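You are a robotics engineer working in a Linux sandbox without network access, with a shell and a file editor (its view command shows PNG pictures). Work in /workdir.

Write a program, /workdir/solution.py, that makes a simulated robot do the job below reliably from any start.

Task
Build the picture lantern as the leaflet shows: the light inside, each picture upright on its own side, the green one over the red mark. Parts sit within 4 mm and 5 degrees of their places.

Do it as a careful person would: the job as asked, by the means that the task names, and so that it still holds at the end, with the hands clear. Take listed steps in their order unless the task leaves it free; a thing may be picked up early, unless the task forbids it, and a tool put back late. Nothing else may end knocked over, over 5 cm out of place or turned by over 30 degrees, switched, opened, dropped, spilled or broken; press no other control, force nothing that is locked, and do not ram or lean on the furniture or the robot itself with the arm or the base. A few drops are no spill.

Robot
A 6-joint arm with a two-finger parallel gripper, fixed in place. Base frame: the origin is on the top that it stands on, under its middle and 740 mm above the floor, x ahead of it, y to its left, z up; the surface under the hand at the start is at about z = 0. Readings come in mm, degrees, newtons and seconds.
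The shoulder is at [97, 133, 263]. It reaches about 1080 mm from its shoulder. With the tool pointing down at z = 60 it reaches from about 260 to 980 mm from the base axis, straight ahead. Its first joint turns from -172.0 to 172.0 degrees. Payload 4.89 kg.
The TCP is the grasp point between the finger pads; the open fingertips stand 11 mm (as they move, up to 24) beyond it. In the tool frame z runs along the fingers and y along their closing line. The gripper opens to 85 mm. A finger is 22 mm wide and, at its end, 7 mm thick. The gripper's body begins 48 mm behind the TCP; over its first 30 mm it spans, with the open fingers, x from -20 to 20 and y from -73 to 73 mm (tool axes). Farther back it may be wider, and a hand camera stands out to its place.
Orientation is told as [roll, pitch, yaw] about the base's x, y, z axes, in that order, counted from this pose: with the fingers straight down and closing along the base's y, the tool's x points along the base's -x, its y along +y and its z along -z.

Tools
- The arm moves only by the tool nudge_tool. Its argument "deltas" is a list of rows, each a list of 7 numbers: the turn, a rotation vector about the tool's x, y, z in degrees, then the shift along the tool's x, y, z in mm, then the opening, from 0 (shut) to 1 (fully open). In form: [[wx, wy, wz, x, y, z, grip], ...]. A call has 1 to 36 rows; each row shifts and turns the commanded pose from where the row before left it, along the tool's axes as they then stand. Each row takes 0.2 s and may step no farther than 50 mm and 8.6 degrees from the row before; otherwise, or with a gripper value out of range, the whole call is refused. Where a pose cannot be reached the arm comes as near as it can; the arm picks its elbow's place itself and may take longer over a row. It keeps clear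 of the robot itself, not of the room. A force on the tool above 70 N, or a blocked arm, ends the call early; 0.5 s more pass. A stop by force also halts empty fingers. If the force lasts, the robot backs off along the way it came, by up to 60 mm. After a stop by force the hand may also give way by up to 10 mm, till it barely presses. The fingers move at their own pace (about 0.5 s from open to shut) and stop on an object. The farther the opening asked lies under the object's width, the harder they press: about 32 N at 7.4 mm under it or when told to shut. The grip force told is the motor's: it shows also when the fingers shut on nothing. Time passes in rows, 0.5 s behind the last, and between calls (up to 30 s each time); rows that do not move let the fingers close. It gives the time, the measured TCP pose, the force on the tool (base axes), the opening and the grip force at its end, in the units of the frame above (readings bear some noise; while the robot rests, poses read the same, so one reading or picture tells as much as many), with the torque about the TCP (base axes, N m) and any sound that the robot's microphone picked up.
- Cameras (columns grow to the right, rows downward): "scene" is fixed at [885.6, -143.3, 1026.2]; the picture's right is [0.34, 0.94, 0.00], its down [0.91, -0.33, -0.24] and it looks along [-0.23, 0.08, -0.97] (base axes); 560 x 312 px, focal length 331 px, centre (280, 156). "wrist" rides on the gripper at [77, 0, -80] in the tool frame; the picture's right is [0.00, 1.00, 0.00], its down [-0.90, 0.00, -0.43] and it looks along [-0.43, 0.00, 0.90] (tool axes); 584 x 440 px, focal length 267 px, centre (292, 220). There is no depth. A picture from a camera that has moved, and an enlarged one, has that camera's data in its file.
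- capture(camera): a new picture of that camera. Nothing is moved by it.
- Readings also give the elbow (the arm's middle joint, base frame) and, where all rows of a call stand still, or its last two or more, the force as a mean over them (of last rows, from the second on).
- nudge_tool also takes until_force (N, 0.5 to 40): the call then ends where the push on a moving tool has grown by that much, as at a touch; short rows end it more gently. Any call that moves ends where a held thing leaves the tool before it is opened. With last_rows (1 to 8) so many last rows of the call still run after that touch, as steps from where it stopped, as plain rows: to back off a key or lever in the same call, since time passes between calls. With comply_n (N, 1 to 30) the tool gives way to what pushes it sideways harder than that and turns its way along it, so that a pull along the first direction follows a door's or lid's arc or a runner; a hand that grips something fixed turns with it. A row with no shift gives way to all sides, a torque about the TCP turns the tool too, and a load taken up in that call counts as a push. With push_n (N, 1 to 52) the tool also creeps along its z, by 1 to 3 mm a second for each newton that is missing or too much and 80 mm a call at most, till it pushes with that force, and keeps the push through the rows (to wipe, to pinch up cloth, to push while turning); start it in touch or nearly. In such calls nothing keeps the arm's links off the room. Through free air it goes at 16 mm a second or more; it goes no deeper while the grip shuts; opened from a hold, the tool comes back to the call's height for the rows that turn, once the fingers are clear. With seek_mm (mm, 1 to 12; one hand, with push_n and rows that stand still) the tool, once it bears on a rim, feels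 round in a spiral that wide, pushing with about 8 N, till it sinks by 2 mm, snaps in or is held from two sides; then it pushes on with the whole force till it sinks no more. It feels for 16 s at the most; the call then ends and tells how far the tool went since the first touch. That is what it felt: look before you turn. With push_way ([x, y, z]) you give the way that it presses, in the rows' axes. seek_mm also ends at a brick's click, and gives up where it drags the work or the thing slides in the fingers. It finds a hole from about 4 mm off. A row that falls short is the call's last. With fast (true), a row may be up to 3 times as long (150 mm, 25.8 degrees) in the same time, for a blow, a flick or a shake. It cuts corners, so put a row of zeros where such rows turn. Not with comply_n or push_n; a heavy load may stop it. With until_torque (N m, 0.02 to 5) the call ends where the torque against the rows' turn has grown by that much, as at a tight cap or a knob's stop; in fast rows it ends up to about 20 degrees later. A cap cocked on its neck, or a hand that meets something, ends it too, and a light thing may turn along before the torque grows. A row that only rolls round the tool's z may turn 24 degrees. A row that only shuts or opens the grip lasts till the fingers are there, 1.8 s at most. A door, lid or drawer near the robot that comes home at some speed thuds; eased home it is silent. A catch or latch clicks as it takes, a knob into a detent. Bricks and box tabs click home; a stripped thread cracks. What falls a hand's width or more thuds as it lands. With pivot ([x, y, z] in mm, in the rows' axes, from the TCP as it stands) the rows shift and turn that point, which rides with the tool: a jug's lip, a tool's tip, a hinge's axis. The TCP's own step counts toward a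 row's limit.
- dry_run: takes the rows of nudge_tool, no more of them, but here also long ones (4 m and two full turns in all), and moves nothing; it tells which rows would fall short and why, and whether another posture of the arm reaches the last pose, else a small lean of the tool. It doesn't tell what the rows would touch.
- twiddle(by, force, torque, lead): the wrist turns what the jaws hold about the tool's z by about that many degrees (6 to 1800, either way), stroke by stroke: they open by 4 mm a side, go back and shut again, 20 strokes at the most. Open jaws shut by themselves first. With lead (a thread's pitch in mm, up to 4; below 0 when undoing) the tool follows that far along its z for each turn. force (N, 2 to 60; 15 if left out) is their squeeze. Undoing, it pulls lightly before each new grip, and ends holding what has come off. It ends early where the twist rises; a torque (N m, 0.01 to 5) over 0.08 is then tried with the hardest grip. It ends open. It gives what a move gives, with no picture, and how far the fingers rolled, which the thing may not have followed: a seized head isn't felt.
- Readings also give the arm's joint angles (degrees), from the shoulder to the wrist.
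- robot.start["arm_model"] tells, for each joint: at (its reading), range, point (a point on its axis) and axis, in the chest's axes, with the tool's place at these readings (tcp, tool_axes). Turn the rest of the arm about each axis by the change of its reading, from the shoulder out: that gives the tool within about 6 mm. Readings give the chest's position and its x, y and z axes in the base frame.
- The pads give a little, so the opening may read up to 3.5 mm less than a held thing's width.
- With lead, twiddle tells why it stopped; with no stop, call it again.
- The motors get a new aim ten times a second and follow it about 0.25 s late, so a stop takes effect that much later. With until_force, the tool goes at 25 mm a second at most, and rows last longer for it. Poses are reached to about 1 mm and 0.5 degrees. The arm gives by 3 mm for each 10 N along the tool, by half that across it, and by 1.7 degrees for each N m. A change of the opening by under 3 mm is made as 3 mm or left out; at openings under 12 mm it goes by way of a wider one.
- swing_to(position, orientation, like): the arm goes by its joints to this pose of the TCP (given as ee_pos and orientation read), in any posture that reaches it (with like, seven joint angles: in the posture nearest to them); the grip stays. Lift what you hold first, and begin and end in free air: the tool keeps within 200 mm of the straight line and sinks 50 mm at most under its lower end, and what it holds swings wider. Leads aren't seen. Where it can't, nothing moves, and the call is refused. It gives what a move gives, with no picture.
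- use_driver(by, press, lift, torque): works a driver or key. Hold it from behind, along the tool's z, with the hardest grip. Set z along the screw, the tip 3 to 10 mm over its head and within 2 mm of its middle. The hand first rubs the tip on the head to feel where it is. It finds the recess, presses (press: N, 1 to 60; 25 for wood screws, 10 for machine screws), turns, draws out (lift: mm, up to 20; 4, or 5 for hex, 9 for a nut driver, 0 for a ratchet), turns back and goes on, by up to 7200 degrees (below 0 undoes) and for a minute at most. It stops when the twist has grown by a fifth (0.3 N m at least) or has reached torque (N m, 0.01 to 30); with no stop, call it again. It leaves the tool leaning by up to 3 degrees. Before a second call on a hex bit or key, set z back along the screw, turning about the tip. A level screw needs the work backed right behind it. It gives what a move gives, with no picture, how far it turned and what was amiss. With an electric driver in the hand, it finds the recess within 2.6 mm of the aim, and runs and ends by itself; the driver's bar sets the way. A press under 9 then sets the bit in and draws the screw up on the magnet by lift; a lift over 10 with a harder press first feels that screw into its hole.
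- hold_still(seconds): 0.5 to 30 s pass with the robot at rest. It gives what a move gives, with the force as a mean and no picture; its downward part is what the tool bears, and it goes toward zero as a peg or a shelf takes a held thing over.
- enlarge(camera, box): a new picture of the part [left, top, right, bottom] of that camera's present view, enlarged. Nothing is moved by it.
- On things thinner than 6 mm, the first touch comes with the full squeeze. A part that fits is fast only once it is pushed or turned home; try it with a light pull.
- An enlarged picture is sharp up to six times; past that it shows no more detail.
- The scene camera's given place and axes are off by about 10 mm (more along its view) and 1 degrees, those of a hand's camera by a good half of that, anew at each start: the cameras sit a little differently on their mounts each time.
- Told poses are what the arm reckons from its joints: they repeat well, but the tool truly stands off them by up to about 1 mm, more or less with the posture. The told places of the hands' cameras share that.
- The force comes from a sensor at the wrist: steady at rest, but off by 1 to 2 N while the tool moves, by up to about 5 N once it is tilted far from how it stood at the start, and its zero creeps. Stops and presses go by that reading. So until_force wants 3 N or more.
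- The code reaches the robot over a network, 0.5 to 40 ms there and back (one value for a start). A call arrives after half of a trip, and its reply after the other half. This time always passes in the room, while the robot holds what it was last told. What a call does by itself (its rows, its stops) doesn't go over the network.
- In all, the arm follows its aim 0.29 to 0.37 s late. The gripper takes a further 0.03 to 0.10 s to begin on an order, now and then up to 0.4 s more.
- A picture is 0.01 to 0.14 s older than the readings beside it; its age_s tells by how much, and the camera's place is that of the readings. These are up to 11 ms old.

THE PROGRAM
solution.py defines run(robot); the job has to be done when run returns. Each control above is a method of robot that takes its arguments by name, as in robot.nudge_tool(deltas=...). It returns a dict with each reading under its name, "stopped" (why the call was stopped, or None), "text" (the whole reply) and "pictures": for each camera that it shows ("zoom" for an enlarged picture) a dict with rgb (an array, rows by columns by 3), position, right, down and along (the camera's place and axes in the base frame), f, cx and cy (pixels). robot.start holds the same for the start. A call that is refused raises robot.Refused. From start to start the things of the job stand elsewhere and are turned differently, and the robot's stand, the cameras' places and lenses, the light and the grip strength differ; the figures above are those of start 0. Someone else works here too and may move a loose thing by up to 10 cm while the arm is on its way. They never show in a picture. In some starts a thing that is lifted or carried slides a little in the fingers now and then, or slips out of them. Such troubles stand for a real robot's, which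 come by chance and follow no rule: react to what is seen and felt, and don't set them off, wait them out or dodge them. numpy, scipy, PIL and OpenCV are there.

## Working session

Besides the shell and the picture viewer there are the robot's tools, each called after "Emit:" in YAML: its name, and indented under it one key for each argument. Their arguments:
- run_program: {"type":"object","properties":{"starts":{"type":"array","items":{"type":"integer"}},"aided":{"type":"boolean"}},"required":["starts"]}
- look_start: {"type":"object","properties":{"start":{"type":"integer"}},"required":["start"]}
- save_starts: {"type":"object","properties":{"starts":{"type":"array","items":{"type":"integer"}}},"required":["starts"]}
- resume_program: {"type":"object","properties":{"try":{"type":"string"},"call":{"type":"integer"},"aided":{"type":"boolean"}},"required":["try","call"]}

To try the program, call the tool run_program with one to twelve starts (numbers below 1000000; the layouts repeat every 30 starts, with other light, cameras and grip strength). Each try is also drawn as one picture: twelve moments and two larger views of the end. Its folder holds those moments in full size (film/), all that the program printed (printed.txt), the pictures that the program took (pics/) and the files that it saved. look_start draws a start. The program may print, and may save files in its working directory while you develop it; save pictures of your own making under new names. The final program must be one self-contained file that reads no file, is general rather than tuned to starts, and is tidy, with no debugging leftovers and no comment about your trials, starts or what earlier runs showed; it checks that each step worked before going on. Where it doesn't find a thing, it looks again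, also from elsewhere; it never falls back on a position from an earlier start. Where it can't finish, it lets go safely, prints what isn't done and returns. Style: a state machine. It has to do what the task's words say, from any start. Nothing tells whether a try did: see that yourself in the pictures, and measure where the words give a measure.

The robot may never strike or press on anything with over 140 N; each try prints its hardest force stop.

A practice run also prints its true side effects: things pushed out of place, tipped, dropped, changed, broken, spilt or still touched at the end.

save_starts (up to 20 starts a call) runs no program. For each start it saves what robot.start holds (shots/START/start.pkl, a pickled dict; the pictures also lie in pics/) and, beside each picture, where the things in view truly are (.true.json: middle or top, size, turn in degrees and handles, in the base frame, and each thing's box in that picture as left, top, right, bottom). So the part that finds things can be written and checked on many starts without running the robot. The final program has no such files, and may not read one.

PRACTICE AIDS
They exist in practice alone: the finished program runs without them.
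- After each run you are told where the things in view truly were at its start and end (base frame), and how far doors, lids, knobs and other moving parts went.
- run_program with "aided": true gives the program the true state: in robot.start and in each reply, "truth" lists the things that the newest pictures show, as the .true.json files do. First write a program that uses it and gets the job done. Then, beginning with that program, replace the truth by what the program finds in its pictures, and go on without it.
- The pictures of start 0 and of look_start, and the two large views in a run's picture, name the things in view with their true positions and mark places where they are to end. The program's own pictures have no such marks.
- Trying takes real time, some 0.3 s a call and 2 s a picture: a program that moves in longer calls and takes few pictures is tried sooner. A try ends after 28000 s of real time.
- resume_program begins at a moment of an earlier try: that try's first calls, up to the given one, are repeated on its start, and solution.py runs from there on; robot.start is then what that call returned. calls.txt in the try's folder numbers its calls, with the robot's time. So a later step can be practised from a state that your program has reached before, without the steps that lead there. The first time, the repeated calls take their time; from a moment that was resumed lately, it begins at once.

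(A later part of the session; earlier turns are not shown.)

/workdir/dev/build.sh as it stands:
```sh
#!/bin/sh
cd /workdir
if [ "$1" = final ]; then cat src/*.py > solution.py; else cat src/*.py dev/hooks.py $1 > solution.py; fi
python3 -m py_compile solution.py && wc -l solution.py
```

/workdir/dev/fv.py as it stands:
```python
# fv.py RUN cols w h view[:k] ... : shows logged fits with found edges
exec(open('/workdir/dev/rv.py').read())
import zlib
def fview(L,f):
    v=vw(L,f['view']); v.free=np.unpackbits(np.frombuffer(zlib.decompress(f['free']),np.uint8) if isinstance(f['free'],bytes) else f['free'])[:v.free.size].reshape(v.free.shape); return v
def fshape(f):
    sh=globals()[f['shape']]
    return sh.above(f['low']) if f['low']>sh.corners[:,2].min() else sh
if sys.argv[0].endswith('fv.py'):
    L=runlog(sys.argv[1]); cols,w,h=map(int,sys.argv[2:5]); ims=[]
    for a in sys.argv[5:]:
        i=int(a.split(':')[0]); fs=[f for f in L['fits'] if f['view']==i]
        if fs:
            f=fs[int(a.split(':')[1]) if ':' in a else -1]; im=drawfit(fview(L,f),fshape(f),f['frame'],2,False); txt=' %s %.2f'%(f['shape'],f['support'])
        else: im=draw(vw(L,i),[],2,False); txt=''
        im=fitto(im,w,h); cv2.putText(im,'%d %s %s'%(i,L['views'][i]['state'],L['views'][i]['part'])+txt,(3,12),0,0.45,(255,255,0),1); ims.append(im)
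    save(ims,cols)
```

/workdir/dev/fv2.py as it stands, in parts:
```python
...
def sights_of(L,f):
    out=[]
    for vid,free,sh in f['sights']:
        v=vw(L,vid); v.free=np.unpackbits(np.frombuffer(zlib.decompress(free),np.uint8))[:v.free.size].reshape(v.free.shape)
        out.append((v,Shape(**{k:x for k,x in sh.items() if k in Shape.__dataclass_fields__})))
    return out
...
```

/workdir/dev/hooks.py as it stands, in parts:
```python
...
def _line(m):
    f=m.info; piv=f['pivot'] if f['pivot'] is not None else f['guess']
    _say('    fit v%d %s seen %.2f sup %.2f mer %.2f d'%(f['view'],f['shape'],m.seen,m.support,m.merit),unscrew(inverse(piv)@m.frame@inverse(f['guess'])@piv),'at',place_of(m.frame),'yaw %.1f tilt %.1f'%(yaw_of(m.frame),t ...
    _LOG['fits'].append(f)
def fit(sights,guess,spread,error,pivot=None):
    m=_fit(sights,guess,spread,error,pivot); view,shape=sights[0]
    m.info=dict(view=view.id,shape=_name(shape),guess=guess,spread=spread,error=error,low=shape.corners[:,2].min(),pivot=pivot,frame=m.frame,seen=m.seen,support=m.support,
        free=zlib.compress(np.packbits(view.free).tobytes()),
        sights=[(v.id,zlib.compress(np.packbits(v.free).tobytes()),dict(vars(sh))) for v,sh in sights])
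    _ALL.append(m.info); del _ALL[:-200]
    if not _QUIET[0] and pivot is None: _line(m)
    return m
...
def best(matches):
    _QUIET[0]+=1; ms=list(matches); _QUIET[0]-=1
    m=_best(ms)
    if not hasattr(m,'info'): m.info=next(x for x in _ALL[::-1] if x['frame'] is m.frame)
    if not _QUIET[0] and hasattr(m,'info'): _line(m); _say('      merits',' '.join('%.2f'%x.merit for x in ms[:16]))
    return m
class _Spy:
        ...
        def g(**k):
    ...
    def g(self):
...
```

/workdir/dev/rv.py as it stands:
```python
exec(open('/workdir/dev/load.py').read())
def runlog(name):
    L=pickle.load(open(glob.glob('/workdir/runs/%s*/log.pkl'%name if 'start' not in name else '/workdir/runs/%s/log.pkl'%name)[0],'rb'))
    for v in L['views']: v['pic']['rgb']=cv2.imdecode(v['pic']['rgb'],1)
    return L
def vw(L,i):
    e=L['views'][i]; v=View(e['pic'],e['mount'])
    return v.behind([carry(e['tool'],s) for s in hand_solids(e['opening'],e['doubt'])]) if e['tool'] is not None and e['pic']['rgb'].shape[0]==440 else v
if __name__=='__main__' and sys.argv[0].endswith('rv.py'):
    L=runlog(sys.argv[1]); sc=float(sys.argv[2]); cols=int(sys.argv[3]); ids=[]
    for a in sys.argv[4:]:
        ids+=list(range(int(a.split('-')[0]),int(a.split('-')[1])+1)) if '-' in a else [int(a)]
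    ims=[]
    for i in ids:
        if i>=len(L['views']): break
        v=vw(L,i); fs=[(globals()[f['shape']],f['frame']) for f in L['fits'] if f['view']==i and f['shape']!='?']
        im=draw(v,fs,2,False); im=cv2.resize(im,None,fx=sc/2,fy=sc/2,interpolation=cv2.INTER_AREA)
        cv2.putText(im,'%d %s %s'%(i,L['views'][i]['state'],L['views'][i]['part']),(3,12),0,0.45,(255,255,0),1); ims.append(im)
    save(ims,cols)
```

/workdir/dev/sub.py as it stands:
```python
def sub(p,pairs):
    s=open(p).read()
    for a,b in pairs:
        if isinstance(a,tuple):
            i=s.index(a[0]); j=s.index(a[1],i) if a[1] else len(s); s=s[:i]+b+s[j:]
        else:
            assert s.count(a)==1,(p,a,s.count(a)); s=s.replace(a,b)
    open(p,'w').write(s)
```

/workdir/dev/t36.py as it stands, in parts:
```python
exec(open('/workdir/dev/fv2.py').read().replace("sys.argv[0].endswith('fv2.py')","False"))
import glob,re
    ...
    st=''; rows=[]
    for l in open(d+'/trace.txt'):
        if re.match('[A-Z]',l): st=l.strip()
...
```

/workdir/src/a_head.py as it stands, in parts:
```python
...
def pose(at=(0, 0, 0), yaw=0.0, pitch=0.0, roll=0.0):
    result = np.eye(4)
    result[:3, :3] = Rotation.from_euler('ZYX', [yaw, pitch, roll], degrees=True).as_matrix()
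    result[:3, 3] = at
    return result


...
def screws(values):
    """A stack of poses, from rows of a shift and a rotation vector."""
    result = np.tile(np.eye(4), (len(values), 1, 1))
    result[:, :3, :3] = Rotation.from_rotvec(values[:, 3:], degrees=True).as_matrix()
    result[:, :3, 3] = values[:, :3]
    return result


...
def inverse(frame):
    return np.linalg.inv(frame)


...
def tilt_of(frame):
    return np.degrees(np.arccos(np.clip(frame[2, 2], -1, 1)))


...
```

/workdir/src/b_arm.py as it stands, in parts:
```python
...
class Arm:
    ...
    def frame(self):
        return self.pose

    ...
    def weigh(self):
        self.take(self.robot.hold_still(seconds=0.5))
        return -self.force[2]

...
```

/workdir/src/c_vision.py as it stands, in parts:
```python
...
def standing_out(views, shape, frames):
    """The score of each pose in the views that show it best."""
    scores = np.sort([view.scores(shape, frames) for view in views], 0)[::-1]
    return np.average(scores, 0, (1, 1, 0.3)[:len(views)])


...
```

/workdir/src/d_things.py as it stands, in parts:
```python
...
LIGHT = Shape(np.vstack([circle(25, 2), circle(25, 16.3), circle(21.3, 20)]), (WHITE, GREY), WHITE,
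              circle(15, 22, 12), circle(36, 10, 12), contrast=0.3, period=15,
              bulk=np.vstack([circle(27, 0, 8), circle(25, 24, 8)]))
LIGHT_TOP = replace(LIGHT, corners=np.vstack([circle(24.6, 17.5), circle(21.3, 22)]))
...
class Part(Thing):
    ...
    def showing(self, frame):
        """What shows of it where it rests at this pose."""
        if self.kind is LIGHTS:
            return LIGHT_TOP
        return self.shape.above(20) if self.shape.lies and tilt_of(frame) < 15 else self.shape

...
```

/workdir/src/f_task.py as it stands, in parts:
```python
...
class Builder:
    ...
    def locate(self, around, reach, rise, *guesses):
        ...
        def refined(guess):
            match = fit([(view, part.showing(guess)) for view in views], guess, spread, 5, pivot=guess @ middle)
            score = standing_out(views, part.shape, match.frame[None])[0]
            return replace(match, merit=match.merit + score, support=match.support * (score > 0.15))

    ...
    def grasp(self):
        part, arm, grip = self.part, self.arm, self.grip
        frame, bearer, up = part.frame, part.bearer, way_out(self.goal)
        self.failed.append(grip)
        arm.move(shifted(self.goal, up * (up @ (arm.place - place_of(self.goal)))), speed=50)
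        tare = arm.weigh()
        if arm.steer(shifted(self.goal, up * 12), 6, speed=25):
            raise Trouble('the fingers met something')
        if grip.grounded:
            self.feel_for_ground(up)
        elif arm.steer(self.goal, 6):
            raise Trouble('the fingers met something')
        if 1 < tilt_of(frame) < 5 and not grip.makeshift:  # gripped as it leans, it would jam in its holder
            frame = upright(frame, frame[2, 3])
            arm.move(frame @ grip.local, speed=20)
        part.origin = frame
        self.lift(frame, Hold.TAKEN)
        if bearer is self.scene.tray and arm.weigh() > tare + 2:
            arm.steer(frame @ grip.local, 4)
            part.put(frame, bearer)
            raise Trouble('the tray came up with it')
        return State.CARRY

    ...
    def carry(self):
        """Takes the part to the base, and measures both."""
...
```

```bash
cd /workdir && cat dev/fv2.py | head -40; python3 dev/fv2.py 3 520 400 032_start143:13:n 032_start143:14:n 032_start143:15:n 032_start143:16:n 032_start143:18:n 032_start143:20:n
```

```text
# fv2.py cols w h run:view[:k] ... : logged fits with all their sights
exec(open('/workdir/dev/fv.py').read())
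def sights_of(L,f):
    out=[]
    for vid,free,sh in f['sights']:
        v=vw(L,vid); v.free=np.unpackbits(np.frombuffer(zlib.decompress(free),np.uint8))[:v.free.size].reshape(v.free.shape)
        out.append((v,Shape(**{k:x for k,x in sh.items() if k in Shape.__dataclass_fields__})))
    return out
def drawall(ss,fr,sc=2):
    im=draw(ss[0][0],[],sc)
    scale=max(v.scale_at(fr@pose(sh.corners.mean(0))) for v,sh in ss); slack=max(1.5,0.6*scale)
    for v,sh in ss:
        if v.rgb is not ss[0][0].rgb and not np.array_equal(v.rgb,ss[0][0].rgb): continue
        pts,_=v.outline(sh,fr); px=v.project(carry(fr,pts))
        for p in px[v.pick(v.free,px)>0]: cv2.circle(im,tuple(int(x) for x in (p+.5)*sc),2,(0,0,255),-1)
        e=v.trace(sh,fr,1.6*slack)
        for p,m in zip(v.project(carry(fr,e.points)),e.misses(fr)): cv2.circle(im,tuple(int(x) for x in (p+.5)*sc),2,(0,255,0) if abs(m)<slack else (0,255,255),-1)
    return im
_C={}
def RL(r):
    if r not in _C: _C[r]=runlog(r)
    return _C[r]
if sys.argv[0].endswith('fv2.py'):
    cols,w,h=map(int,sys.argv[1:4]); ims=[]
    for a in sys.argv[4:]:
        a=a.split(':'); L=RL(a[0]); i=int(a[1]); fs=[f for f in L['fits'] if f['view']==i]
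        if fs and not (len(a)>2 and a[2]=='n'):
            f=fs[int(a[2]) if len(a)>2 else 0]; im=drawall(sights_of(L,f),f['frame']); txt=' %s %.2f'%(f['shape'],f['support'])
        else: im=draw(vw(L,i),[],2,False); txt=''
        im=fitto(im,w,h); cv2.putText(im,'%s %d %s %s'%(a[0][9:],i,L['views'][i]['state'],L['views'][i]['part'])+txt,(3,12),0,0.45,(255,255,0),1); ims.append(im)
    save(ims,cols)
```

View /workdir/dev/m.png

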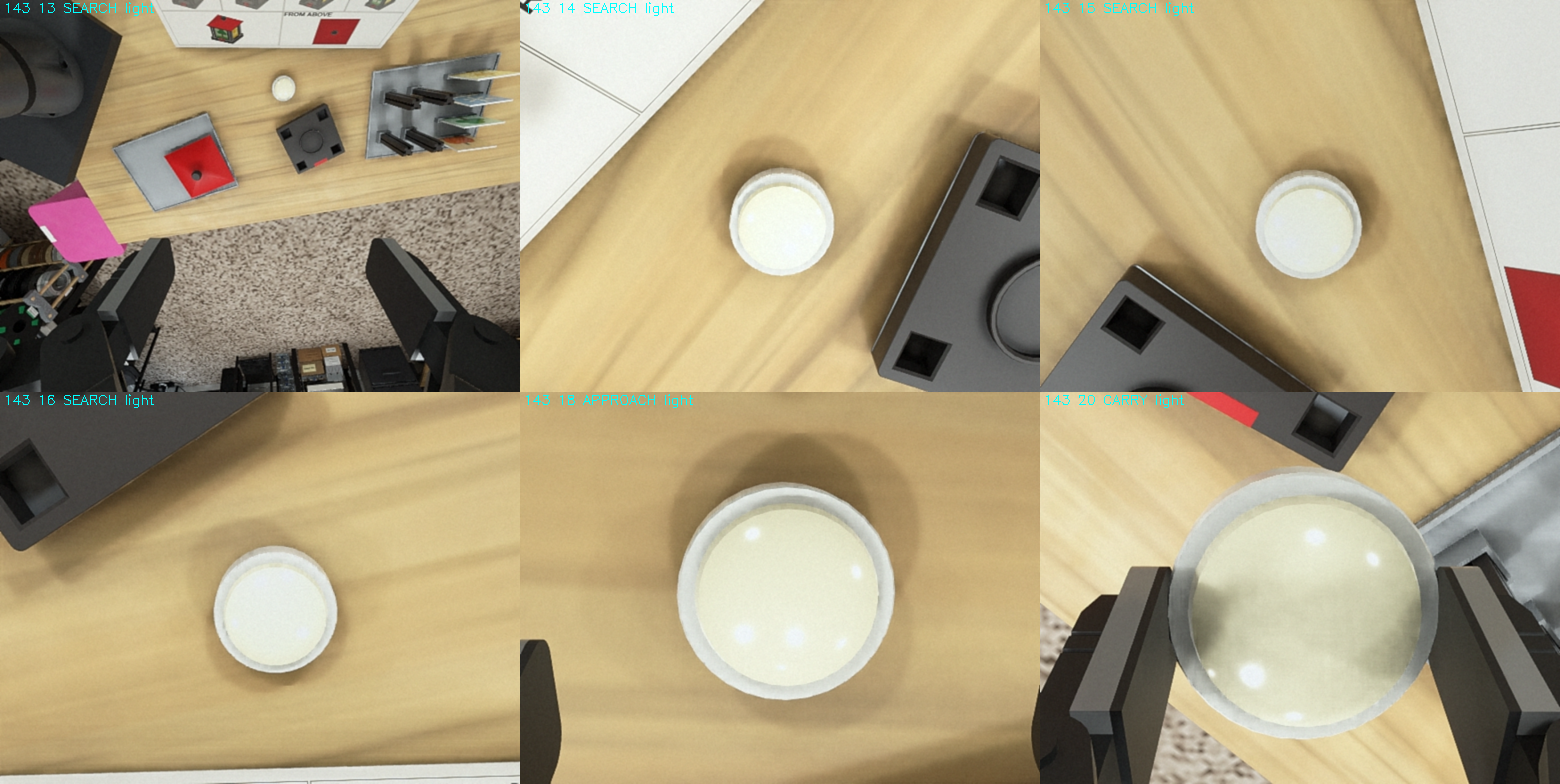

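```bash
cd /workdir && for f in runs/0[2-3]*/trace.txt; do awk -v f=$f '/^SEARCH/{p=$2} /^  found/{ if(p=="light"||p=="roof") print f,p,$0}' $f; done | sed 's/runs\///; s/\/trace.txt//' | cut -c1-170 | tail -70; cat dev/fv.py | head -40
```

```text
020_start82 roof   found [ 366.4 -283.2   37.1] axis [-0.03, 0.03, 1.0] spots 45 truth [[368.0, -283.0, 37.0]]
020_start84 roof   found [ 279.4 -248.1   34.4] axis [0.0, -0.0, 1.0] spots 44 truth [[279.0, -247.0, 34.0]]
020_start85 light   found [547.6 -40.2  11.4] axis [0.01, 0.02, 1.0] spots 38 truth [[547.0, -41.0, 13.0]]
020_start86 roof   found [372.6 -96.2  34.5] axis [0.0, -0.0, 1.0] spots 42 truth [[374.0, -96.0, 34.0]]
020_start87 light   found [ 642.8 -109.3    5.5] axis [-0.02, 0.03, 1.0] spots 27 truth [[646.0, -111.0, -6.0]]
020_start87 light   found [589.7  11.9  46.6] axis [0.11, -0.01, 0.99] spots 41 truth [[589.0, 11.0, 39.0]]
020_start88 roof   found [ 345.1 -251.9   34.1] axis [-0.0, 0.0, 1.0] spots 38 truth [[344.0, -250.0, 34.0]]
020_start91 roof   found [ 320.8 -257.    34.3] axis [-0.0, -0.0, 1.0] spots 37 truth [[320.0, -255.0, 34.0]]
029_start122 light   found [ 363.7 -209.2   15.6] axis [-0.03, 0.0, 1.0] spots 54 truth [[365.0, -210.0, 17.0]]
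030_start37 light   found [436.1 -75.3  15.4] axis [0.0, -0.01, 1.0] spots 44 truth [[435.0, -75.0, 17.0]]
031_start130 light   found [681.8 -67.2  11.9] axis [0.01, 0.04, 1.0] spots 22 truth []
031_start138 light   found [398.2  -8.3  11.1] axis [-0.0, 0.0, 1.0] spots 49 truth []
032_start143 light   found [446.4 222.6  14.8] axis [0.2, -0.25, 0.95] spots 30 truth []
032_start149 roof   found [ 289.2 -249.8   33.7] axis [-0.0, 0.0, 1.0] spots 40 truth []
# fv.py RUN cols w h view[:k] ... : shows logged fits with found edges
exec(open('/workdir/dev/rv.py').read())
import zlib
def fview(L,f):
    v=vw(L,f['view']); v.free=np.unpackbits(np.frombuffer(zlib.decompress(f['free']),np.uint8) if isinstance(f['free'],bytes) else f['free'])[:v.free.size].reshape(v.free.shape); return v
def fshape(f):
    sh=globals()[f['shape']]
    return sh.above(f['low']) if f['low']>sh.corners[:,2].min() else sh
if sys.argv[0].endswith('fv.py'):
    L=runlog(sys.argv[1]); cols,w,h=map(int,sys.argv[2:5]); ims=[]
    for a in sys.argv[5:]:
        i=int(a.split(':')[0]); fs=[f for f in L['fits'] if f['view']==i]
        if fs:
            f=fs[int(a.split(':')[1]) if ':' in a else -1]; im=drawfit(fview(L,f),fshape(f),f['frame'],2,False); txt=' %s %.2f'%(f['shape'],f['support'])
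        else: im=draw(vw(L,i),[],2,False); txt=''
        im=fitto(im,w,h); cv2.putText(im,'%d %s %s'%(i,L['views'][i]['state'],L['views'][i]['part'])+txt,(3,12),0,0.45,(255,255,0),1); ims.append(im)
    save(ims,cols)
```

```bash
cd /workdir && cat dev/rv.py; for f in runs/0*/trace.txt; do awk -v f=$f '/^SEARCH/{p=$2} /^  found/{ if(p=="light") print f,p,$0}' $f; done | sed 's/runs\///; s/\/trace.txt//' | cut -c1-170 | tail -40; ls runs/*/log.pkl | wc -l
```

```text
exec(open('/workdir/dev/load.py').read())
def runlog(name):
    L=pickle.load(open(glob.glob('/workdir/runs/%s*/log.pkl'%name if 'start' not in name else '/workdir/runs/%s/log.pkl'%name)[0],'rb'))
    for v in L['views']: v['pic']['rgb']=cv2.imdecode(v['pic']['rgb'],1)
    return L
def vw(L,i):
    e=L['views'][i]; v=View(e['pic'],e['mount'])
    return v.behind([carry(e['tool'],s) for s in hand_solids(e['opening'],e['doubt'])]) if e['tool'] is not None and e['pic']['rgb'].shape[0]==440 else v
if __name__=='__main__' and sys.argv[0].endswith('rv.py'):
    L=runlog(sys.argv[1]); sc=float(sys.argv[2]); cols=int(sys.argv[3]); ids=[]
    for a in sys.argv[4:]:
        ids+=list(range(int(a.split('-')[0]),int(a.split('-')[1])+1)) if '-' in a else [int(a)]
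    ims=[]
    for i in ids:
        if i>=len(L['views']): break
        v=vw(L,i); fs=[(globals()[f['shape']],f['frame']) for f in L['fits'] if f['view']==i and f['shape']!='?']
        im=draw(v,fs,2,False); im=cv2.resize(im,None,fx=sc/2,fy=sc/2,interpolation=cv2.INTER_AREA)
        cv2.putText(im,'%d %s %s'%(i,L['views'][i]['state'],L['views'][i]['part']),(3,12),0,0.45,(255,255,0),1); ims.append(im)
    save(ims,cols)
019_start72 light   found [687.5  63.1  12. ] axis [-0.0, 0.02, 1.0] spots 39 truth [[689.0, 62.0, 13.0]]
019_start73 light   found [ 387.8 -153.    15.2] axis [-0.01, -0.0, 1.0] spots 53 truth [[388.0, -152.0, 17.0]]
019_start73 light   found [ 410.6 -156.2   15. ] axis [-0.01, 0.0, 1.0] spots 51 truth [[411.0, -155.0, 17.0]]
019_start77 light   found [454.4 -38.2  10.9] axis [-0.0, 0.02, 1.0] spots 37 truth [[455.0, -39.0, 13.0]]
019_start77 light   found [432.5 -45.6  15.5] axis [0.16, 0.11, 0.98] spots 38 truth [[433.0, -46.0, 17.0]]
020_start85 light   found [547.6 -40.2  11.4] axis [0.01, 0.02, 1.0] spots 38 truth [[547.0, -41.0, 13.0]]
020_start87 light   found [ 642.8 -109.3    5.5] axis [-0.02, 0.03, 1.0] spots 27 truth [[646.0, -111.0, -6.0]]
020_start87 light   found [589.7  11.9  46.6] axis [0.11, -0.01, 0.99] spots 41 truth [[589.0, 11.0, 39.0]]
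029_start122 light   found [ 363.7 -209.2   15.6] axis [-0.03, 0.0, 1.0] spots 54 truth [[365.0, -210.0, 17.0]]
030_start37 light   found [436.1 -75.3  15.4] axis [0.0, -0.01, 1.0] spots 44 truth [[435.0, -75.0, 17.0]]
031_start130 light   found [681.8 -67.2  11.9] axis [0.01, 0.04, 1.0] spots 22 truth []
031_start138 light   found [398.2  -8.3  11.1] axis [-0.0, 0.0, 1.0] spots 49 truth []
032_start143 light   found [446.4 222.6  14.8] axis [0.2, -0.25, 0.95] spots 30 truth []
132
```

```bash
cd /workdir && cat dev/load.py | head -20; cat > dev/lt.py <<'EOF'
exec(open('/workdir/dev/fv2.py').read())
rng=np.random.default_rng(0)
for r in ['019_start72','019_start73','019_start77','020_start85','020_start87','029_start122','030_start37','031_start130','031_start138','032_start143']:
    try: L=runlog(r)
    except Exception as e: print(r,'nolog'); continue
    last={}
    for f in L['fits']:
        if L['views'][f['view']]['state']=='SEARCH' and f['shape']=='LIGHT' and len(f.get('sights',[]))>=2: last[f['view']]=f
    for vid,f in last.items():
        views=[v for v,_ in sights_of(L,f)]
        mid=pose(LIGHT.middle)
        print(r,vid,'logged',carry(f['frame'],LIGHT.middle).round(1),'tilt %.1f'%tilt_of(f['frame']))
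        for name,sh in (('top',LIGHT_TOP),('full',LIGHT)):
            c=carry(f['frame'],LIGHT.middle); up=pose(c-LIGHT.middle)
            m0=fit([(v,sh) for v in views],up,(4,4,4,0,0,0),5,pivot=up@mid)
            def refined(g):
                m=fit([(v,sh) for v in views],g,np.full(6,4),5,pivot=g@mid); return replace(m,merit=m.merit+standing_out(views,LIGHT,m.frame[None])[0])
            m=refined(up)
            for jolts in rng.normal(size=(4,12,6))*2.4: m=best([m,*map(refined,m.frame@mid@screws(jolts)@inverse(mid))])
            print('   %-4s upright sup %.2f mer %.2f'%(name,m0.support,m0.merit+standing_out(views,LIGHT,m0.frame[None])[0]),carry(m0.frame,LIGHT.middle).round(1),'| free sup %.2f mer %.2f tilt %.1f'%(m.support,m.merit,tilt_of(m.frame)),carry(m.frame,LIGHT.middle).round(1))
EOF
python3 dev/lt.py
```

```text
import pickle,glob,json,time,sys,os
G={}
for f in sorted(glob.glob('/workdir/src/*.py')):
    exec(compile(open(f).read(),f,'exec'),globals())
np.set_printoptions(precision=2,suppress=True,linewidth=200)
LOGS={int(f.split('start')[1]):f for f in ['runs/010_start20']+['runs/011_start%d'%s for s in (12,2,29,3,23,27,5,14)]}
def getlog(s): return pickle.load(open('/workdir/'+LOGS[s]+'/log.pkl','rb'))
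def T(tr,n): return [t for t in tr if t['name']==n]
def tpose(t,z=None):
    return pose(at_height(t['centre'],t['foot_top_z'][0] if z is None else z),t['yaw'])
def wview(e,mount=np.eye(4),margin=1.5):
    return View(e['pic'],mount).behind([carry(e['tool'],s) for s in hand_solids(e['opening'],margin)])
def draw(view,items,sc=1,mask=True):
    im=view.rgb[...,::-1].copy()
    if mask: im[view.free==0]=im[view.free==0]*0.75+np.array([60,0,30])
    im=cv2.resize(np.uint8(np.clip(im,0,255)),None,fx=sc,fy=sc,interpolation=cv2.INTER_CUBIC)
    for shape,fr in items:
        pts,_=view.outline(shape,fr)
        for p in view.project(carry(fr,pts)):
            cv2.circle(im,tuple(int(v) for v in np.clip((p+.5)*sc,-9999,9999)),1 if sc>1 else 0,(0,255,0),-1)
019_start72 14 logged [687.5  63.1  12. ] tilt 1.4
   top  upright sup 0.87 mer 1.63 [687.5  63.1  12. ] | free sup 0.85 mer 1.64 tilt 1.4 [687.5  63.1  12. ]
   full upright sup 0.99 mer 1.90 [687.6  63.1  12.1] | free sup 1.00 mer 1.91 tilt 1.1 [687.6  63.1  12.2]
019_start73 14 logged [ 387.8 -153.    15.2] tilt 0.8
   top  upright sup 0.88 mer 1.43 [ 387.8 -153.    15.2] | free sup 0.89 mer 1.42 tilt 0.6 [ 387.8 -153.    15.3]
   full upright sup 0.96 mer 1.64 [ 387.8 -153.    15.5] | free sup 0.95 mer 1.65 tilt 0.7 [ 387.8 -153.    15.5]
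019_start73 20 logged [ 410.6 -156.2   15. ] tilt 0.5
   top  upright sup 0.85 mer 1.44 [ 410.6 -156.1   15.1] | free sup 0.83 mer 1.39 tilt 0.9 [ 410.6 -156.2   15.1]
   full upright sup 0.99 mer 1.70 [ 410.6 -156.2   15.3] | free sup 0.99 mer 1.72 tilt 1.1 [ 410.7 -156.2   15.3]
019_start77 18 logged [454.4 -38.2  10.9] tilt 1.3
   top  upright sup 0.87 mer 1.64 [454.4 -38.2  10.9] | free sup 0.88 mer 1.62 tilt 1.4 [454.5 -38.2  10.8]
   full upright sup 0.99 mer 1.94 [454.4 -38.2  11.1] | free sup 1.00 mer 1.94 tilt 0.6 [454.4 -38.2  11.1]
019_start77 24 logged [432.5 -45.6  15.5] tilt 10.9
   top  upright sup 0.59 mer 1.41 [432.1 -46.   15.1] | free sup 0.89 mer 1.63 tilt 10.8 [432.5 -45.6  15.5]
   full upright sup 0.90 mer 1.60 [432.  -46.   15.2] | free sup 1.00 mer 1.90 tilt 12.2 [432.7 -45.4  15.9]
020_start85 15 logged [547.6 -40.2  11.4] tilt 1.1
   top  upright sup 0.81 mer 1.58 [547.6 -40.2  11.4] | free sup 0.80 mer 1.60 tilt 1.5 [547.6 -40.2  11.4]
   full upright sup 0.96 mer 1.83 [547.6 -40.2  11.6] | free sup 0.97 mer 1.85 tilt 2.6 [547.5 -40.5  11.6]
020_start87 14 logged [ 642.8 -109.3    5.5] tilt 2.1
   top  upright sup 0.69 mer 1.59 [ 642.7 -109.2    5.7] | free sup 0.69 mer 1.57 tilt 2.6 [ 642.8 -109.3    5.4]
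   full upright sup 0.46 mer 1.35 [ 642.8 -109.3    5.6] | free sup 0.49 mer 1.39 tilt 1.3 [ 642.7 -109.3    6.1]
020_start87 24 logged [590.2  12.1  48.4] tilt 4.4
   top  upright sup 0.75 mer 1.58 [590.3  12.1  48.6] | free sup 0.79 mer 1.63 tilt 4.9 [590.2  12.2  48.4]
   full upright sup 1.00 mer 1.81 [589.9  12.   47.7] | free sup 1.00 mer 1.83 tilt 4.7 [590.2  12.1  47.9]
020_start87 27 logged [589.7  11.9  46.6] tilt 6.6
   top  upright sup 0.71 mer 1.53 [589.7  12.   46.9] | free sup 0.81 mer 1.62 tilt 7.0 [589.8  12.   46.7]
   full upright sup 0.94 mer 1.68 [589.3  12.   46.6] | free sup 1.00 mer 1.80 tilt 6.0 [589.8  12.   46.6]
029_start122 15 logged [ 363.7 -209.2   15.6] tilt 1.6
   top  upright sup 0.83 mer 1.35 [ 363.6 -209.2   15.6] | free sup 0.81 mer 1.38 tilt 1.6 [ 363.7 -209.2   15.6]
   full upright sup 0.98 mer 1.50 [ 363.7 -209.3   15.8] | free sup 0.98 mer 1.52 tilt 1.8 [ 363.7 -209.4   15.9]
030_start37 13 logged [436.1 -75.3  15.4] tilt 0.3
   top  upright sup 0.95 mer 1.65 [436.1 -75.3  15.4] | free sup 0.92 mer 1.65 tilt 0.4 [436.1 -75.3  15.4]
   full upright sup 0.95 mer 1.71 [436.1 -75.3  15.8] | free sup 0.95 mer 1.75 tilt 0.8 [436.  -75.4  16. ]
031_start130 15 logged [681.8 -67.2  11.9] tilt 2.4
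   top  upright sup 0.79 mer 1.57 [681.7 -67.2  11.9] | free sup 0.81 mer 1.63 tilt 2.3 [681.7 -67.2  11.9]
   full upright sup 1.00 mer 1.92 [681.8 -67.3  11.9] | free sup 1.00 mer 1.92 tilt 0.5 [681.8 -67.3  11.9]
031_start138 15 logged [398.2  -8.3  11.1] tilt 0.2
   top  upright sup 0.89 mer 1.68 [398.2  -8.3  11.1] | free sup 0.87 mer 1.65 tilt 0.5 [398.1  -8.3  11.1]
   full upright sup 0.98 mer 1.81 [398.1  -8.3  11.5] | free sup 0.98 mer 1.82 tilt 1.4 [398.1  -8.4  11.5]
032_start143 14 logged [446.4 222.6  14.8] tilt 18.6
   top  upright sup 0.77 mer 1.56 [446.  223.3  11.9] | free sup 0.82 mer 1.63 tilt 3.6 [446.  223.2  12. ]
   full upright sup 1.00 mer 1.93 [446.  223.3  12. ] | free sup 1.00 mer 1.95 tilt 1.0 [446.  223.3  12. ]
```

```bash
cd /workdir && python3 dev/fv2.py 3 520 400 020_start87:14:n 020_start87:15:n 020_start87:16:n 019_start77:24:n 019_start77:25:n 019_start77:26:n; cat runs/020_start87/printed.txt
```

```text
CARRY (light): a move ended early (forced drop)
CHECK (light): it may not be in its place
SEAT (light): it stopped 9 mm over its seat
SEAT (light): it stopped 9 mm over its seat
SEAT (light): it stopped 9 mm over its seat
SEAT (light): it stopped 9 mm over its seat
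SEAT (light): it stopped 9 mm over its seat
SEAT (light): it stopped 9 mm over its seat
SEAT (light): it stopped 9 mm over its seat
SEAT (light): it stopped 9 mm over its seat
Not done: light, post 1, post 2, post 3, post 4, blue picture, orange picture, yellow picture, green picture, roof.
calls 193 pictures 49 real s 406
```

View /workdir/dev/m.png

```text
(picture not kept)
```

```bash
cd /workdir && python3 - <<'EOF'
exec(open('dev/sub.py').read())
sub('src/f_task.py',[("""            match = fit([(view, part.showing(guess)) for view in views], guess, spread, 5, pivot=guess @ middle)
""","""            shape = part.showing(guess) if part.shape.lies else part.shape
            match = fit([(view, shape) for view in views], guess, spread, 5, pivot=guess @ middle)
"""),("arm.weigh() > tare + 2:","arm.weigh() > tare + 2.5:")])
EOF
grep -n "tare\|shape = part.showing" src/f_task.py; cat dev/force.py; cat dev/slide.py; dev/build.sh dev/force.py
```

```text
338:            shape = part.showing(guess) if part.shape.lies else part.shape
417:        tare = arm.weigh()
429:        if bearer is self.scene.tray and arm.weigh() > tare + 2.5:
_FORCE=2
_g=Builder.grasp; _s=Builder.seat; _DONE=set()
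def _grasp(self):
    p=self.part
    if p.name not in _DONE and p.kind in (PICTURES,POSTS) and p.name not in ('post 1','post 2'):
        _DONE.add(p.name); s=_RNG.uniform(12,28)*(_RNG.random()<0.75); _say('  FORCED SLIDE',s)
        self.goal=shifted(self.goal,Z*s); p.put(shifted(p.frame,Z*s),p.bearer)
    return _g(self)
def _seat(self):
    p=self.part
    if (p.name,1) not in _DONE and p.kind is PICTURES:
        _DONE.add((p.name,1))
        if _RNG.random()<0.6:
            d=self.goal[:3,_RNG.integers(2)]*_RNG.choice([-4,4]); _say('  FORCED MISS',d); self.goal=shifted(self.goal,d)
    return _s(self)
Builder.grasp=_grasp; Builder.seat=_seat
1912 solution.py
```

Emit:
run_program:
  starts: [143,130,138,122,37,147,77,85]
  aided: true

```text
start 143: the program ran to its end; ended at 755 s after 426 calls; force stops 0; side effects: none; picture: runs/033_start143/film.png
truly, at the start (base frame, mm): lantern base middle [570.0, 168.0, 17.0], turned 63.0 degrees; puck light middle [407.0, 146.0, 13.0], turned -154.0 degrees; lantern roof middle [385.0, -48.0, 34.0], turned 58.0 degrees; grooved post middle [649.0, 340.0, 64.0], turned 42.0 degrees; picture panel middle [783.0, 431.0, 49.0], turned 42.0 degrees; grooved post middle [692.0, 379.0, 64.0], turned 42.0 degrees; picture panel middle [845.0, 363.0, 49.0], turned 42.0 degrees; grooved post middle [709.0, 274.0, 64.0], turned 42.0 degrees; picture panel middle [752.0, 465.0, 49.0], turned 42.0 degrees; grooved post middle [752.0, 313.0, 64.0], turned 42.0 degrees; picture panel middle [813.0, 399.0, 49.0], turned 42.0 degrees; leaflet middle [319.0, 336.0, 133.0], turned 34.0 degrees; lantern panel tray middle [749.0, 371.0, 11.0], turned 42.0 degrees
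truly, at the end (base frame, mm): lantern base middle [570.0, 168.0, 17.0], turned 63.0 degrees; lantern roof middle [571.0, 169.0, 148.0], turned 63.0 degrees; grooved post middle [590.0, 108.0, 66.0], turned -27.0 degrees; picture panel middle [530.0, 189.0, 71.0], turned -117.0 degrees; grooved post middle [631.0, 188.0, 66.0], turned -27.0 degrees; grooved post middle [510.0, 149.0, 66.0], turned 63.0 degrees; grooved post middle [551.0, 229.0, 66.0], turned 63.0 degrees; picture panel middle [610.0, 148.0, 71.0], turned 63.0 degrees; leaflet middle [317.0, 339.0, 133.0], turned 34.0 degrees
CARRY (post 1): a move ended early (forced drop)
CARRY (orange picture): a move ended early (forced drop)
CARRY (yellow picture): a move ended early (forced drop)
CARRY (roof): a move ended early (forced drop)
The lantern is built.
calls 426 pictures 88 real s 750

start 130: the program ran to its end; ended at 730 s after 425 calls; force stops 0; side effects: none; picture: runs/033_start130/film.png
truly, at the start (base frame, mm): lantern base middle [700.0, 55.0, 17.0], turned 48.0 degrees; puck light middle [734.0, -92.0, 13.0], turned 179.0 degrees; lantern roof middle [407.0, -192.0, 34.0], turned 39.0 degrees; grooved post middle [749.0, 226.0, 64.0], turned 45.0 degrees; picture panel middle [880.0, 324.0, 49.0], turned 45.0 degrees; grooved post middle [790.0, 267.0, 64.0], turned 45.0 degrees; picture panel middle [945.0, 259.0, 49.0], turned 45.0 degrees; grooved post middle [813.0, 163.0, 64.0], turned 45.0 degrees; picture panel middle [847.0, 357.0, 49.0], turned 45.0 degrees; grooved post middle [854.0, 204.0, 64.0], turned 45.0 degrees; picture panel middle [911.0, 293.0, 49.0], turned 45.0 degrees; leaflet middle [435.0, 231.0, 133.0], turned 47.0 degrees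; label printer middle [216.0, 672.0, 195.0], turned -135.0 degrees; ink pad middle [473.0, 813.0, 128.0], turned -135.0 degrees
truly, at the end (base frame, mm): lantern base middle [700.0, 55.0, 17.0], turned 48.0 degrees; lantern roof middle [701.0, 55.0, 148.0], turned 48.0 degrees; picture panel middle [667.0, 86.0, 71.0], turned -132.0 degrees; grooved post middle [637.0, 51.0, 66.0], turned -132.0 degrees; grooved post middle [697.0, 118.0, 66.0], turned 48.0 degrees; picture panel middle [735.0, 25.0, 71.0], turned 48.0 degrees; leaflet middle [431.0, 235.0, 133.0], turned 46.0 degrees; label printer middle [216.0, 672.0, 195.0], turned -135.0 degrees
CARRY (light): a move ended early (forced drop)
CARRY (post 1): a move ended early (forced drop)
CARRY (blue picture): a move ended early (forced drop)
CARRY (orange picture): a move ended early (forced drop)
The lantern is built.
calls 425 pictures 88 real s 735

start 138: the program ran to its end; ended at 952 s after 534 calls; force stops 0; side effects: none; picture: runs/033_start138/film.png
truly, at the start (base frame, mm): lantern base middle [551.0, 3.0, 17.0], turned 51.0 degrees; puck light middle [455.0, -74.0, 13.0], turned 144.0 degrees; lantern roof middle [311.0, -219.0, 34.0], turned 54.0 degrees; grooved post middle [643.0, 191.0, 64.0], turned 45.0 degrees; picture panel middle [774.0, 289.0, 49.0], turned 45.0 degrees; grooved post middle [684.0, 232.0, 64.0], turned 45.0 degrees; picture panel middle [839.0, 224.0, 49.0], turned 45.0 degrees; grooved post middle [707.0, 127.0, 64.0], turned 45.0 degrees; picture panel middle [741.0, 321.0, 49.0], turned 45.0 degrees; grooved post middle [748.0, 168.0, 64.0], turned 45.0 degrees; picture panel middle [805.0, 258.0, 49.0], turned 45.0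 degrees; label printer middle [109.0, 636.0, 195.0], turned -135.0 degrees; leaflet middle [355.0, 231.0, 133.0], turned 39.0 degrees; ink pad middle [367.0, 778.0, 128.0], turned -135.0 degrees; rubber stamp middle [474.0, 870.0, 159.0], turned -135.0 degrees
truly, at the end (base frame, mm): lantern base middle [551.0, 3.0, 17.0], turned 51.0 degrees; lantern roof middle [551.0, 3.0, 148.0], turned 51.0 degrees; picture panel middle [516.0, 31.0, 71.0], turned -129.0 degrees; grooved post middle [487.0, -4.0, 66.0], turned -129.0 degrees; grooved post middle [544.0, 66.0, 66.0], turned 51.0 degrees; leaflet middle [345.0, 241.0, 133.0], turned 39.0 degrees; label printer middle [109.0, 636.0, 195.0], turned -135.0 degrees
CARRY (post 4): a move ended early (forced drop)
CARRY (yellow picture): a move ended early (forced drop)
CARRY (green picture): a move ended early (forced drop)
GRASP (green picture): a move ended early (stopped in row 5: the held thing left the tool; the commanded pose is now the measured one)
GRASP (green picture): it is not between the fingers
LAY_DOWN (green picture): a move ended early (stopped in row 30: the held thing left the tool; the commanded pose is now the measured one)
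CARRY (roof): a move ended early (forced drop)
The lantern is built.
calls 534 pictures 117 real s 924

start 122: the program ran to its end; ended at 896 s after 508 calls; force stops 0; side effects: none; picture: runs/033_start122/film.png
truly, at the start (base frame, mm): lantern base middle [562.0, -37.0, 17.0], turned 65.0 degrees; puck light middle [354.0, -204.0, 17.0], turned 62.0 degrees; lantern roof middle [269.0, -296.0, 34.0], turned 40.0 degrees; grooved post middle [652.0, 122.0, 64.0], turned 48.0 degrees; picture panel middle [776.0, 227.0, 49.0], turned 48.0 degrees; grooved post middle [690.0, 165.0, 64.0], turned 48.0 degrees; picture panel middle [845.0, 166.0, 49.0], turned 48.0 degrees; grooved post middle [719.0, 62.0, 64.0], turned 48.0 degrees; picture panel middle [741.0, 257.0, 49.0], turned 48.0 degrees; grooved post middle [758.0, 105.0, 64.0], turned 48.0 degrees; picture panel middle [809.0, 198.0, 49.0], turned 48.0 degrees; leaflet middle [358.0, 181.0, 133.0], turned 53.0 degrees; lantern panel tray middle [749.0, 163.0, 11.0], turned 48.0 degrees
truly, at the end (base frame, mm): lantern base middle [562.0, -37.0, 17.0], turned 65.0 degrees; lantern roof middle [562.0, -37.0, 148.0], turned 65.0 degrees; picture panel middle [521.0, -19.0, 71.0], turned -115.0 degrees; grooved post middle [621.0, -15.0, 66.0], turned 65.0 degrees; grooved post middle [502.0, -59.0, 66.0], turned -115.0 degrees; picture panel middle [581.0, 4.0, 71.0], turned 155.0 degrees; grooved post middle [540.0, 23.0, 66.0], turned 155.0 degrees; picture panel middle [603.0, -55.0, 71.0], turned 65.0 degrees; label printer lid middle [137.0, 542.0, 279.0], turned to -0.0 degrees (shut 0.0, open 92.0); leaflet middle [355.0, 183.0, 133.0], turned 52.0 degrees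; label printer middle [110.0, 566.0, 195.0], turned -135.0 degrees
truly, parts that move: label printer lid turns from 0 (shut) to 92 (open) degrees: -0 at the start, -0 to -0 on the way, -0 at the end
CARRY (post 1): a move ended early (forced drop)
CARRY (blue picture): a move ended early (stopped in row 13: the held thing left the tool; the commanded pose is now the measured one)
CARRY (orange picture): a move ended early (forced drop)
CARRY (yellow picture): a move ended early (forced drop)
SEARCH (yellow picture): it was not found
SEARCH (yellow picture): it was not found
CARRY (roof): a move ended early (forced drop)
The lantern is built.
calls 508 pictures 113 real s 862

start 37: the program ran to its end; ended at 942 s after 546 calls; force stops 0; side effects: none; picture: runs/033_start37/film.png
truly, at the start (base frame, mm): lantern base middle [598.0, 86.0, 17.0], turned 75.0 degrees; puck light middle [462.0, -60.0, 17.0], turned 4.0 degrees; lantern roof middle [365.0, -145.0, 34.0], turned 50.0 degrees; grooved post middle [737.0, 300.0, 64.0], turned 38.0 degrees; picture panel middle [878.0, 381.0, 49.0], turned 38.0 degrees; grooved post middle [782.0, 335.0, 64.0], turned 38.0 degrees; picture panel middle [934.0, 309.0, 49.0], turned 38.0 degrees; grooved post middle [792.0, 229.0, 64.0], turned 38.0 degrees; picture panel middle [849.0, 417.0, 49.0], turned 38.0 degrees; grooved post middle [838.0, 265.0, 64.0], turned 38.0 degrees; picture panel middle [905.0, 346.0, 49.0], turned 38.0 degrees; lantern roof tray middle [394.0, -111.0, 5.0], turned 50.0 degrees; leaflet middle [446.0, 316.0, 133.0], turned 51.0 degrees
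truly, at the end (base frame, mm): lantern base middle [598.0, 86.0, 17.0], turned 75.0 degrees; lantern roof middle [599.0, 87.0, 148.0], turned 75.0 degrees; grooved post middle [631.0, 31.0, 66.0], turned -15.0 degrees; grooved post middle [653.0, 119.0, 66.0], turned -15.0 degrees; leaflet middle [446.0, 316.0, 133.0], turned 51.0 degrees; lantern roof tray middle [394.0, -111.0, 5.0], turned 50.0 degrees; lantern panel tray middle [840.0, 323.0, 11.0], turned 38.0 degrees
CARRY (light): a move ended early (stopped in row 4: the held thing left the tool; the commanded pose is now the measured one)
CARRY (post 1): a move ended early (forced drop)
SEAT (post 1): it stopped 20 mm over its seat
CARRY (blue picture): a move ended early (forced drop)
SEAT (blue picture): it stopped 105 mm over its seat
CARRY (orange picture): a move ended early (stopped in row 5: the held thing left the tool; the commanded pose is now the measured one)
SEAT (orange picture): it stopped 102 mm over its seat
CARRY (green picture): a move ended early (forced drop)
CARRY (roof): a move ended early (forced drop)
The lantern is built.
calls 546 pictures 119 real s 959

start 147: the program ran to its end; ended at 910 s after 568 calls; force stops 0; side effects: none; picture: runs/033_start147/film.png
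truly, at the start (base frame, mm): lantern base middle [589.0, 15.0, 17.0], turned 66.0 degrees; puck light middle [666.0, -171.0, 13.0], turned -74.0 degrees; lantern roof middle [397.0, -156.0, 34.0], turned 133.0 degrees; grooved post middle [687.0, 163.0, 64.0], turned 43.0 degrees; picture panel middle [820.0, 257.0, 49.0], turned 43.0 degrees; grooved post middle [729.0, 203.0, 64.0], turned 43.0 degrees; picture panel middle [883.0, 190.0, 49.0], turned 43.0 degrees; grooved post middle [749.0, 98.0, 64.0], turned 43.0 degrees; picture panel middle [788.0, 290.0, 49.0], turned 43.0 degrees; grooved post middle [791.0, 138.0, 64.0], turned 43.0 degrees; picture panel middle [850.0, 225.0, 49.0], turned 43.0 degrees; leaflet middle [381.0, 177.0, 133.0], turned 43.0 degrees; lantern panel tray middle [787.0, 196.0, 11.0], turned 43.0 degrees
truly, at the end (base frame, mm): lantern base middle [589.0, 15.0, 17.0], turned 66.0 degrees; puck light middle [589.0, 15.0, 39.0], turned -52.0 degrees; lantern roof middle [397.0, -156.0, 34.0], turned 133.0 degrees; grooved post middle [612.0, -45.0, 66.0], turned -23.0 degrees; picture panel middle [549.0, 33.0, 71.0], turned 66.0 degrees; grooved post middle [648.0, 38.0, 66.0], turned -24.0 degrees; picture panel middle [571.0, -27.0, 71.0], turned -24.0 degrees; grooved post middle [530.0, -8.0, 66.0], turned -114.0 degrees; picture panel middle [607.0, 56.0, 71.0], turned 157.0 degrees; grooved post middle [566.0, 74.0, 66.0], turned 67.0 degrees; picture panel middle [832.0, 340.0, 14.0], turned -164.0 degrees; leaflet middle [369.0, 188.0, 133.0], turned 42.0 degrees
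CARRY (post 2): a move ended early (forced drop)
CARRY (blue picture): a move ended early (forced drop)
CARRY (green picture): a move ended early (forced drop)
SEARCH (green picture): it was not found
SEARCH (green picture): it was not found
APPROACH (green picture): there is no way to take it
APPROACH (green picture): there is no way to take it
APPROACH (green picture): there is no way to take it
SEARCH (green picture): it was not found
APPROACH (green picture): there is no way to take it
APPROACH (green picture): there is no way to take it
APPROACH (green picture): there is no way to take it
Not done: green picture, roof.
calls 568 pictures 130 real s 923

start 77: the program ran to its end; ended at 789 s after 451 calls; force stops 0; side effects: none; picture: runs/033_start77/film.png
truly, at the start (base frame, mm): lantern base middle [585.0, 26.0, 17.0], turned 61.0 degrees; puck light middle [519.0, -86.0, 13.0], turned -150.0 degrees; lantern roof middle [311.0, -217.0, 34.0], turned 35.0 degrees; grooved post middle [644.0, 189.0, 64.0], turned 47.0 degrees; picture panel middle [770.0, 291.0, 49.0], turned 47.0 degrees; grooved post middle [683.0, 231.0, 64.0], turned 47.0 degrees; picture panel middle [838.0, 229.0, 49.0], turned 47.0 degrees; grooved post middle [710.0, 128.0, 64.0], turned 47.0 degrees; picture panel middle [736.0, 323.0, 49.0], turned 47.0 degrees; grooved post middle [749.0, 170.0, 64.0], turned 47.0 degrees; picture panel middle [802.0, 262.0, 49.0], turned 47.0 degrees; leaflet middle [357.0, 219.0, 133.0], turned 37.0 degrees
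truly, at the end (base frame, mm): lantern base middle [585.0, 26.0, 17.0], turned 61.0 degrees; lantern roof middle [585.0, 26.0, 148.0], turned 61.0 degrees; picture panel middle [545.0, 48.0, 71.0], turned -118.0 degrees; grooved post middle [646.0, 44.0, 66.0], turned -29.0 degrees; grooved post middle [524.0, 9.0, 66.0], turned 151.0 degrees; grooved post middle [567.0, 87.0, 66.0], turned 61.0 degrees; leaflet middle [352.0, 224.0, 133.0], turned 36.0 degrees
CARRY (light): a move ended early (forced drop)
CARRY (post 1): a move ended early (forced drop)
CARRY (orange picture): a move ended early (forced drop)
CARRY (yellow picture): a move ended early (forced drop)
The lantern is built.
calls 451 pictures 92 real s 790

start 85: the program ran to its end; ended at 825 s after 458 calls; force stops 0; side effects: none; picture: runs/033_start85/film.png
truly, at the start (base frame, mm): lantern base middle [558.0, 60.0, 17.0], turned 18.0 degrees; puck light middle [515.0, -95.0, 13.0], turned -159.0 degrees; lantern roof middle [309.0, -224.0, 34.0], turned 44.0 degrees; grooved post middle [643.0, 191.0, 64.0], turned 45.0 degrees; picture panel middle [774.0, 288.0, 49.0], turned 45.0 degrees; grooved post middle [684.0, 232.0, 64.0], turned 45.0 degrees; picture panel middle [839.0, 223.0, 49.0], turned 45.0 degrees; grooved post middle [707.0, 127.0, 64.0], turned 45.0 degrees; picture panel middle [741.0, 321.0, 49.0], turned 45.0 degrees; grooved post middle [748.0, 168.0, 64.0], turned 45.0 degrees; picture panel middle [805.0, 257.0, 49.0], turned 45.0 degrees; leaflet middle [371.0, 225.0, 133.0], turned 48.0 degrees; lantern panel tray middle [742.0, 226.0, 11.0], turned 45.0 degrees
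truly, at the end (base frame, mm): lantern base middle [558.0, 60.0, 17.0], turned 18.0 degrees; lantern roof middle [558.0, 60.0, 148.0], turned 108.0 degrees; grooved post middle [529.0, 3.0, 66.0], turned -72.0 degrees; picture panel middle [544.0, 103.0, 71.0], turned -162.0 degrees; picture panel middle [516.0, 46.0, 71.0], turned -72.0 degrees; grooved post middle [502.0, 89.0, 66.0], turned -72.0 degrees; grooved post middle [587.0, 117.0, 66.0], turned 18.0 degrees; leaflet middle [366.0, 228.0, 133.0], turned 47.0 degrees
CARRY (light): a move ended early (forced drop)
CARRY (post 1): a move ended early (forced drop)
CARRY (yellow picture): a move ended early (forced drop)
SEAT (yellow picture): it stopped 101 mm over its seat
SEAT (yellow picture): it stopped 101 mm over its seat
SEAT (yellow picture): it stopped 101 mm over its seat
CARRY (green picture): a move ended early (forced drop)
The lantern is built.
calls 458 pictures 96 real s 838
```

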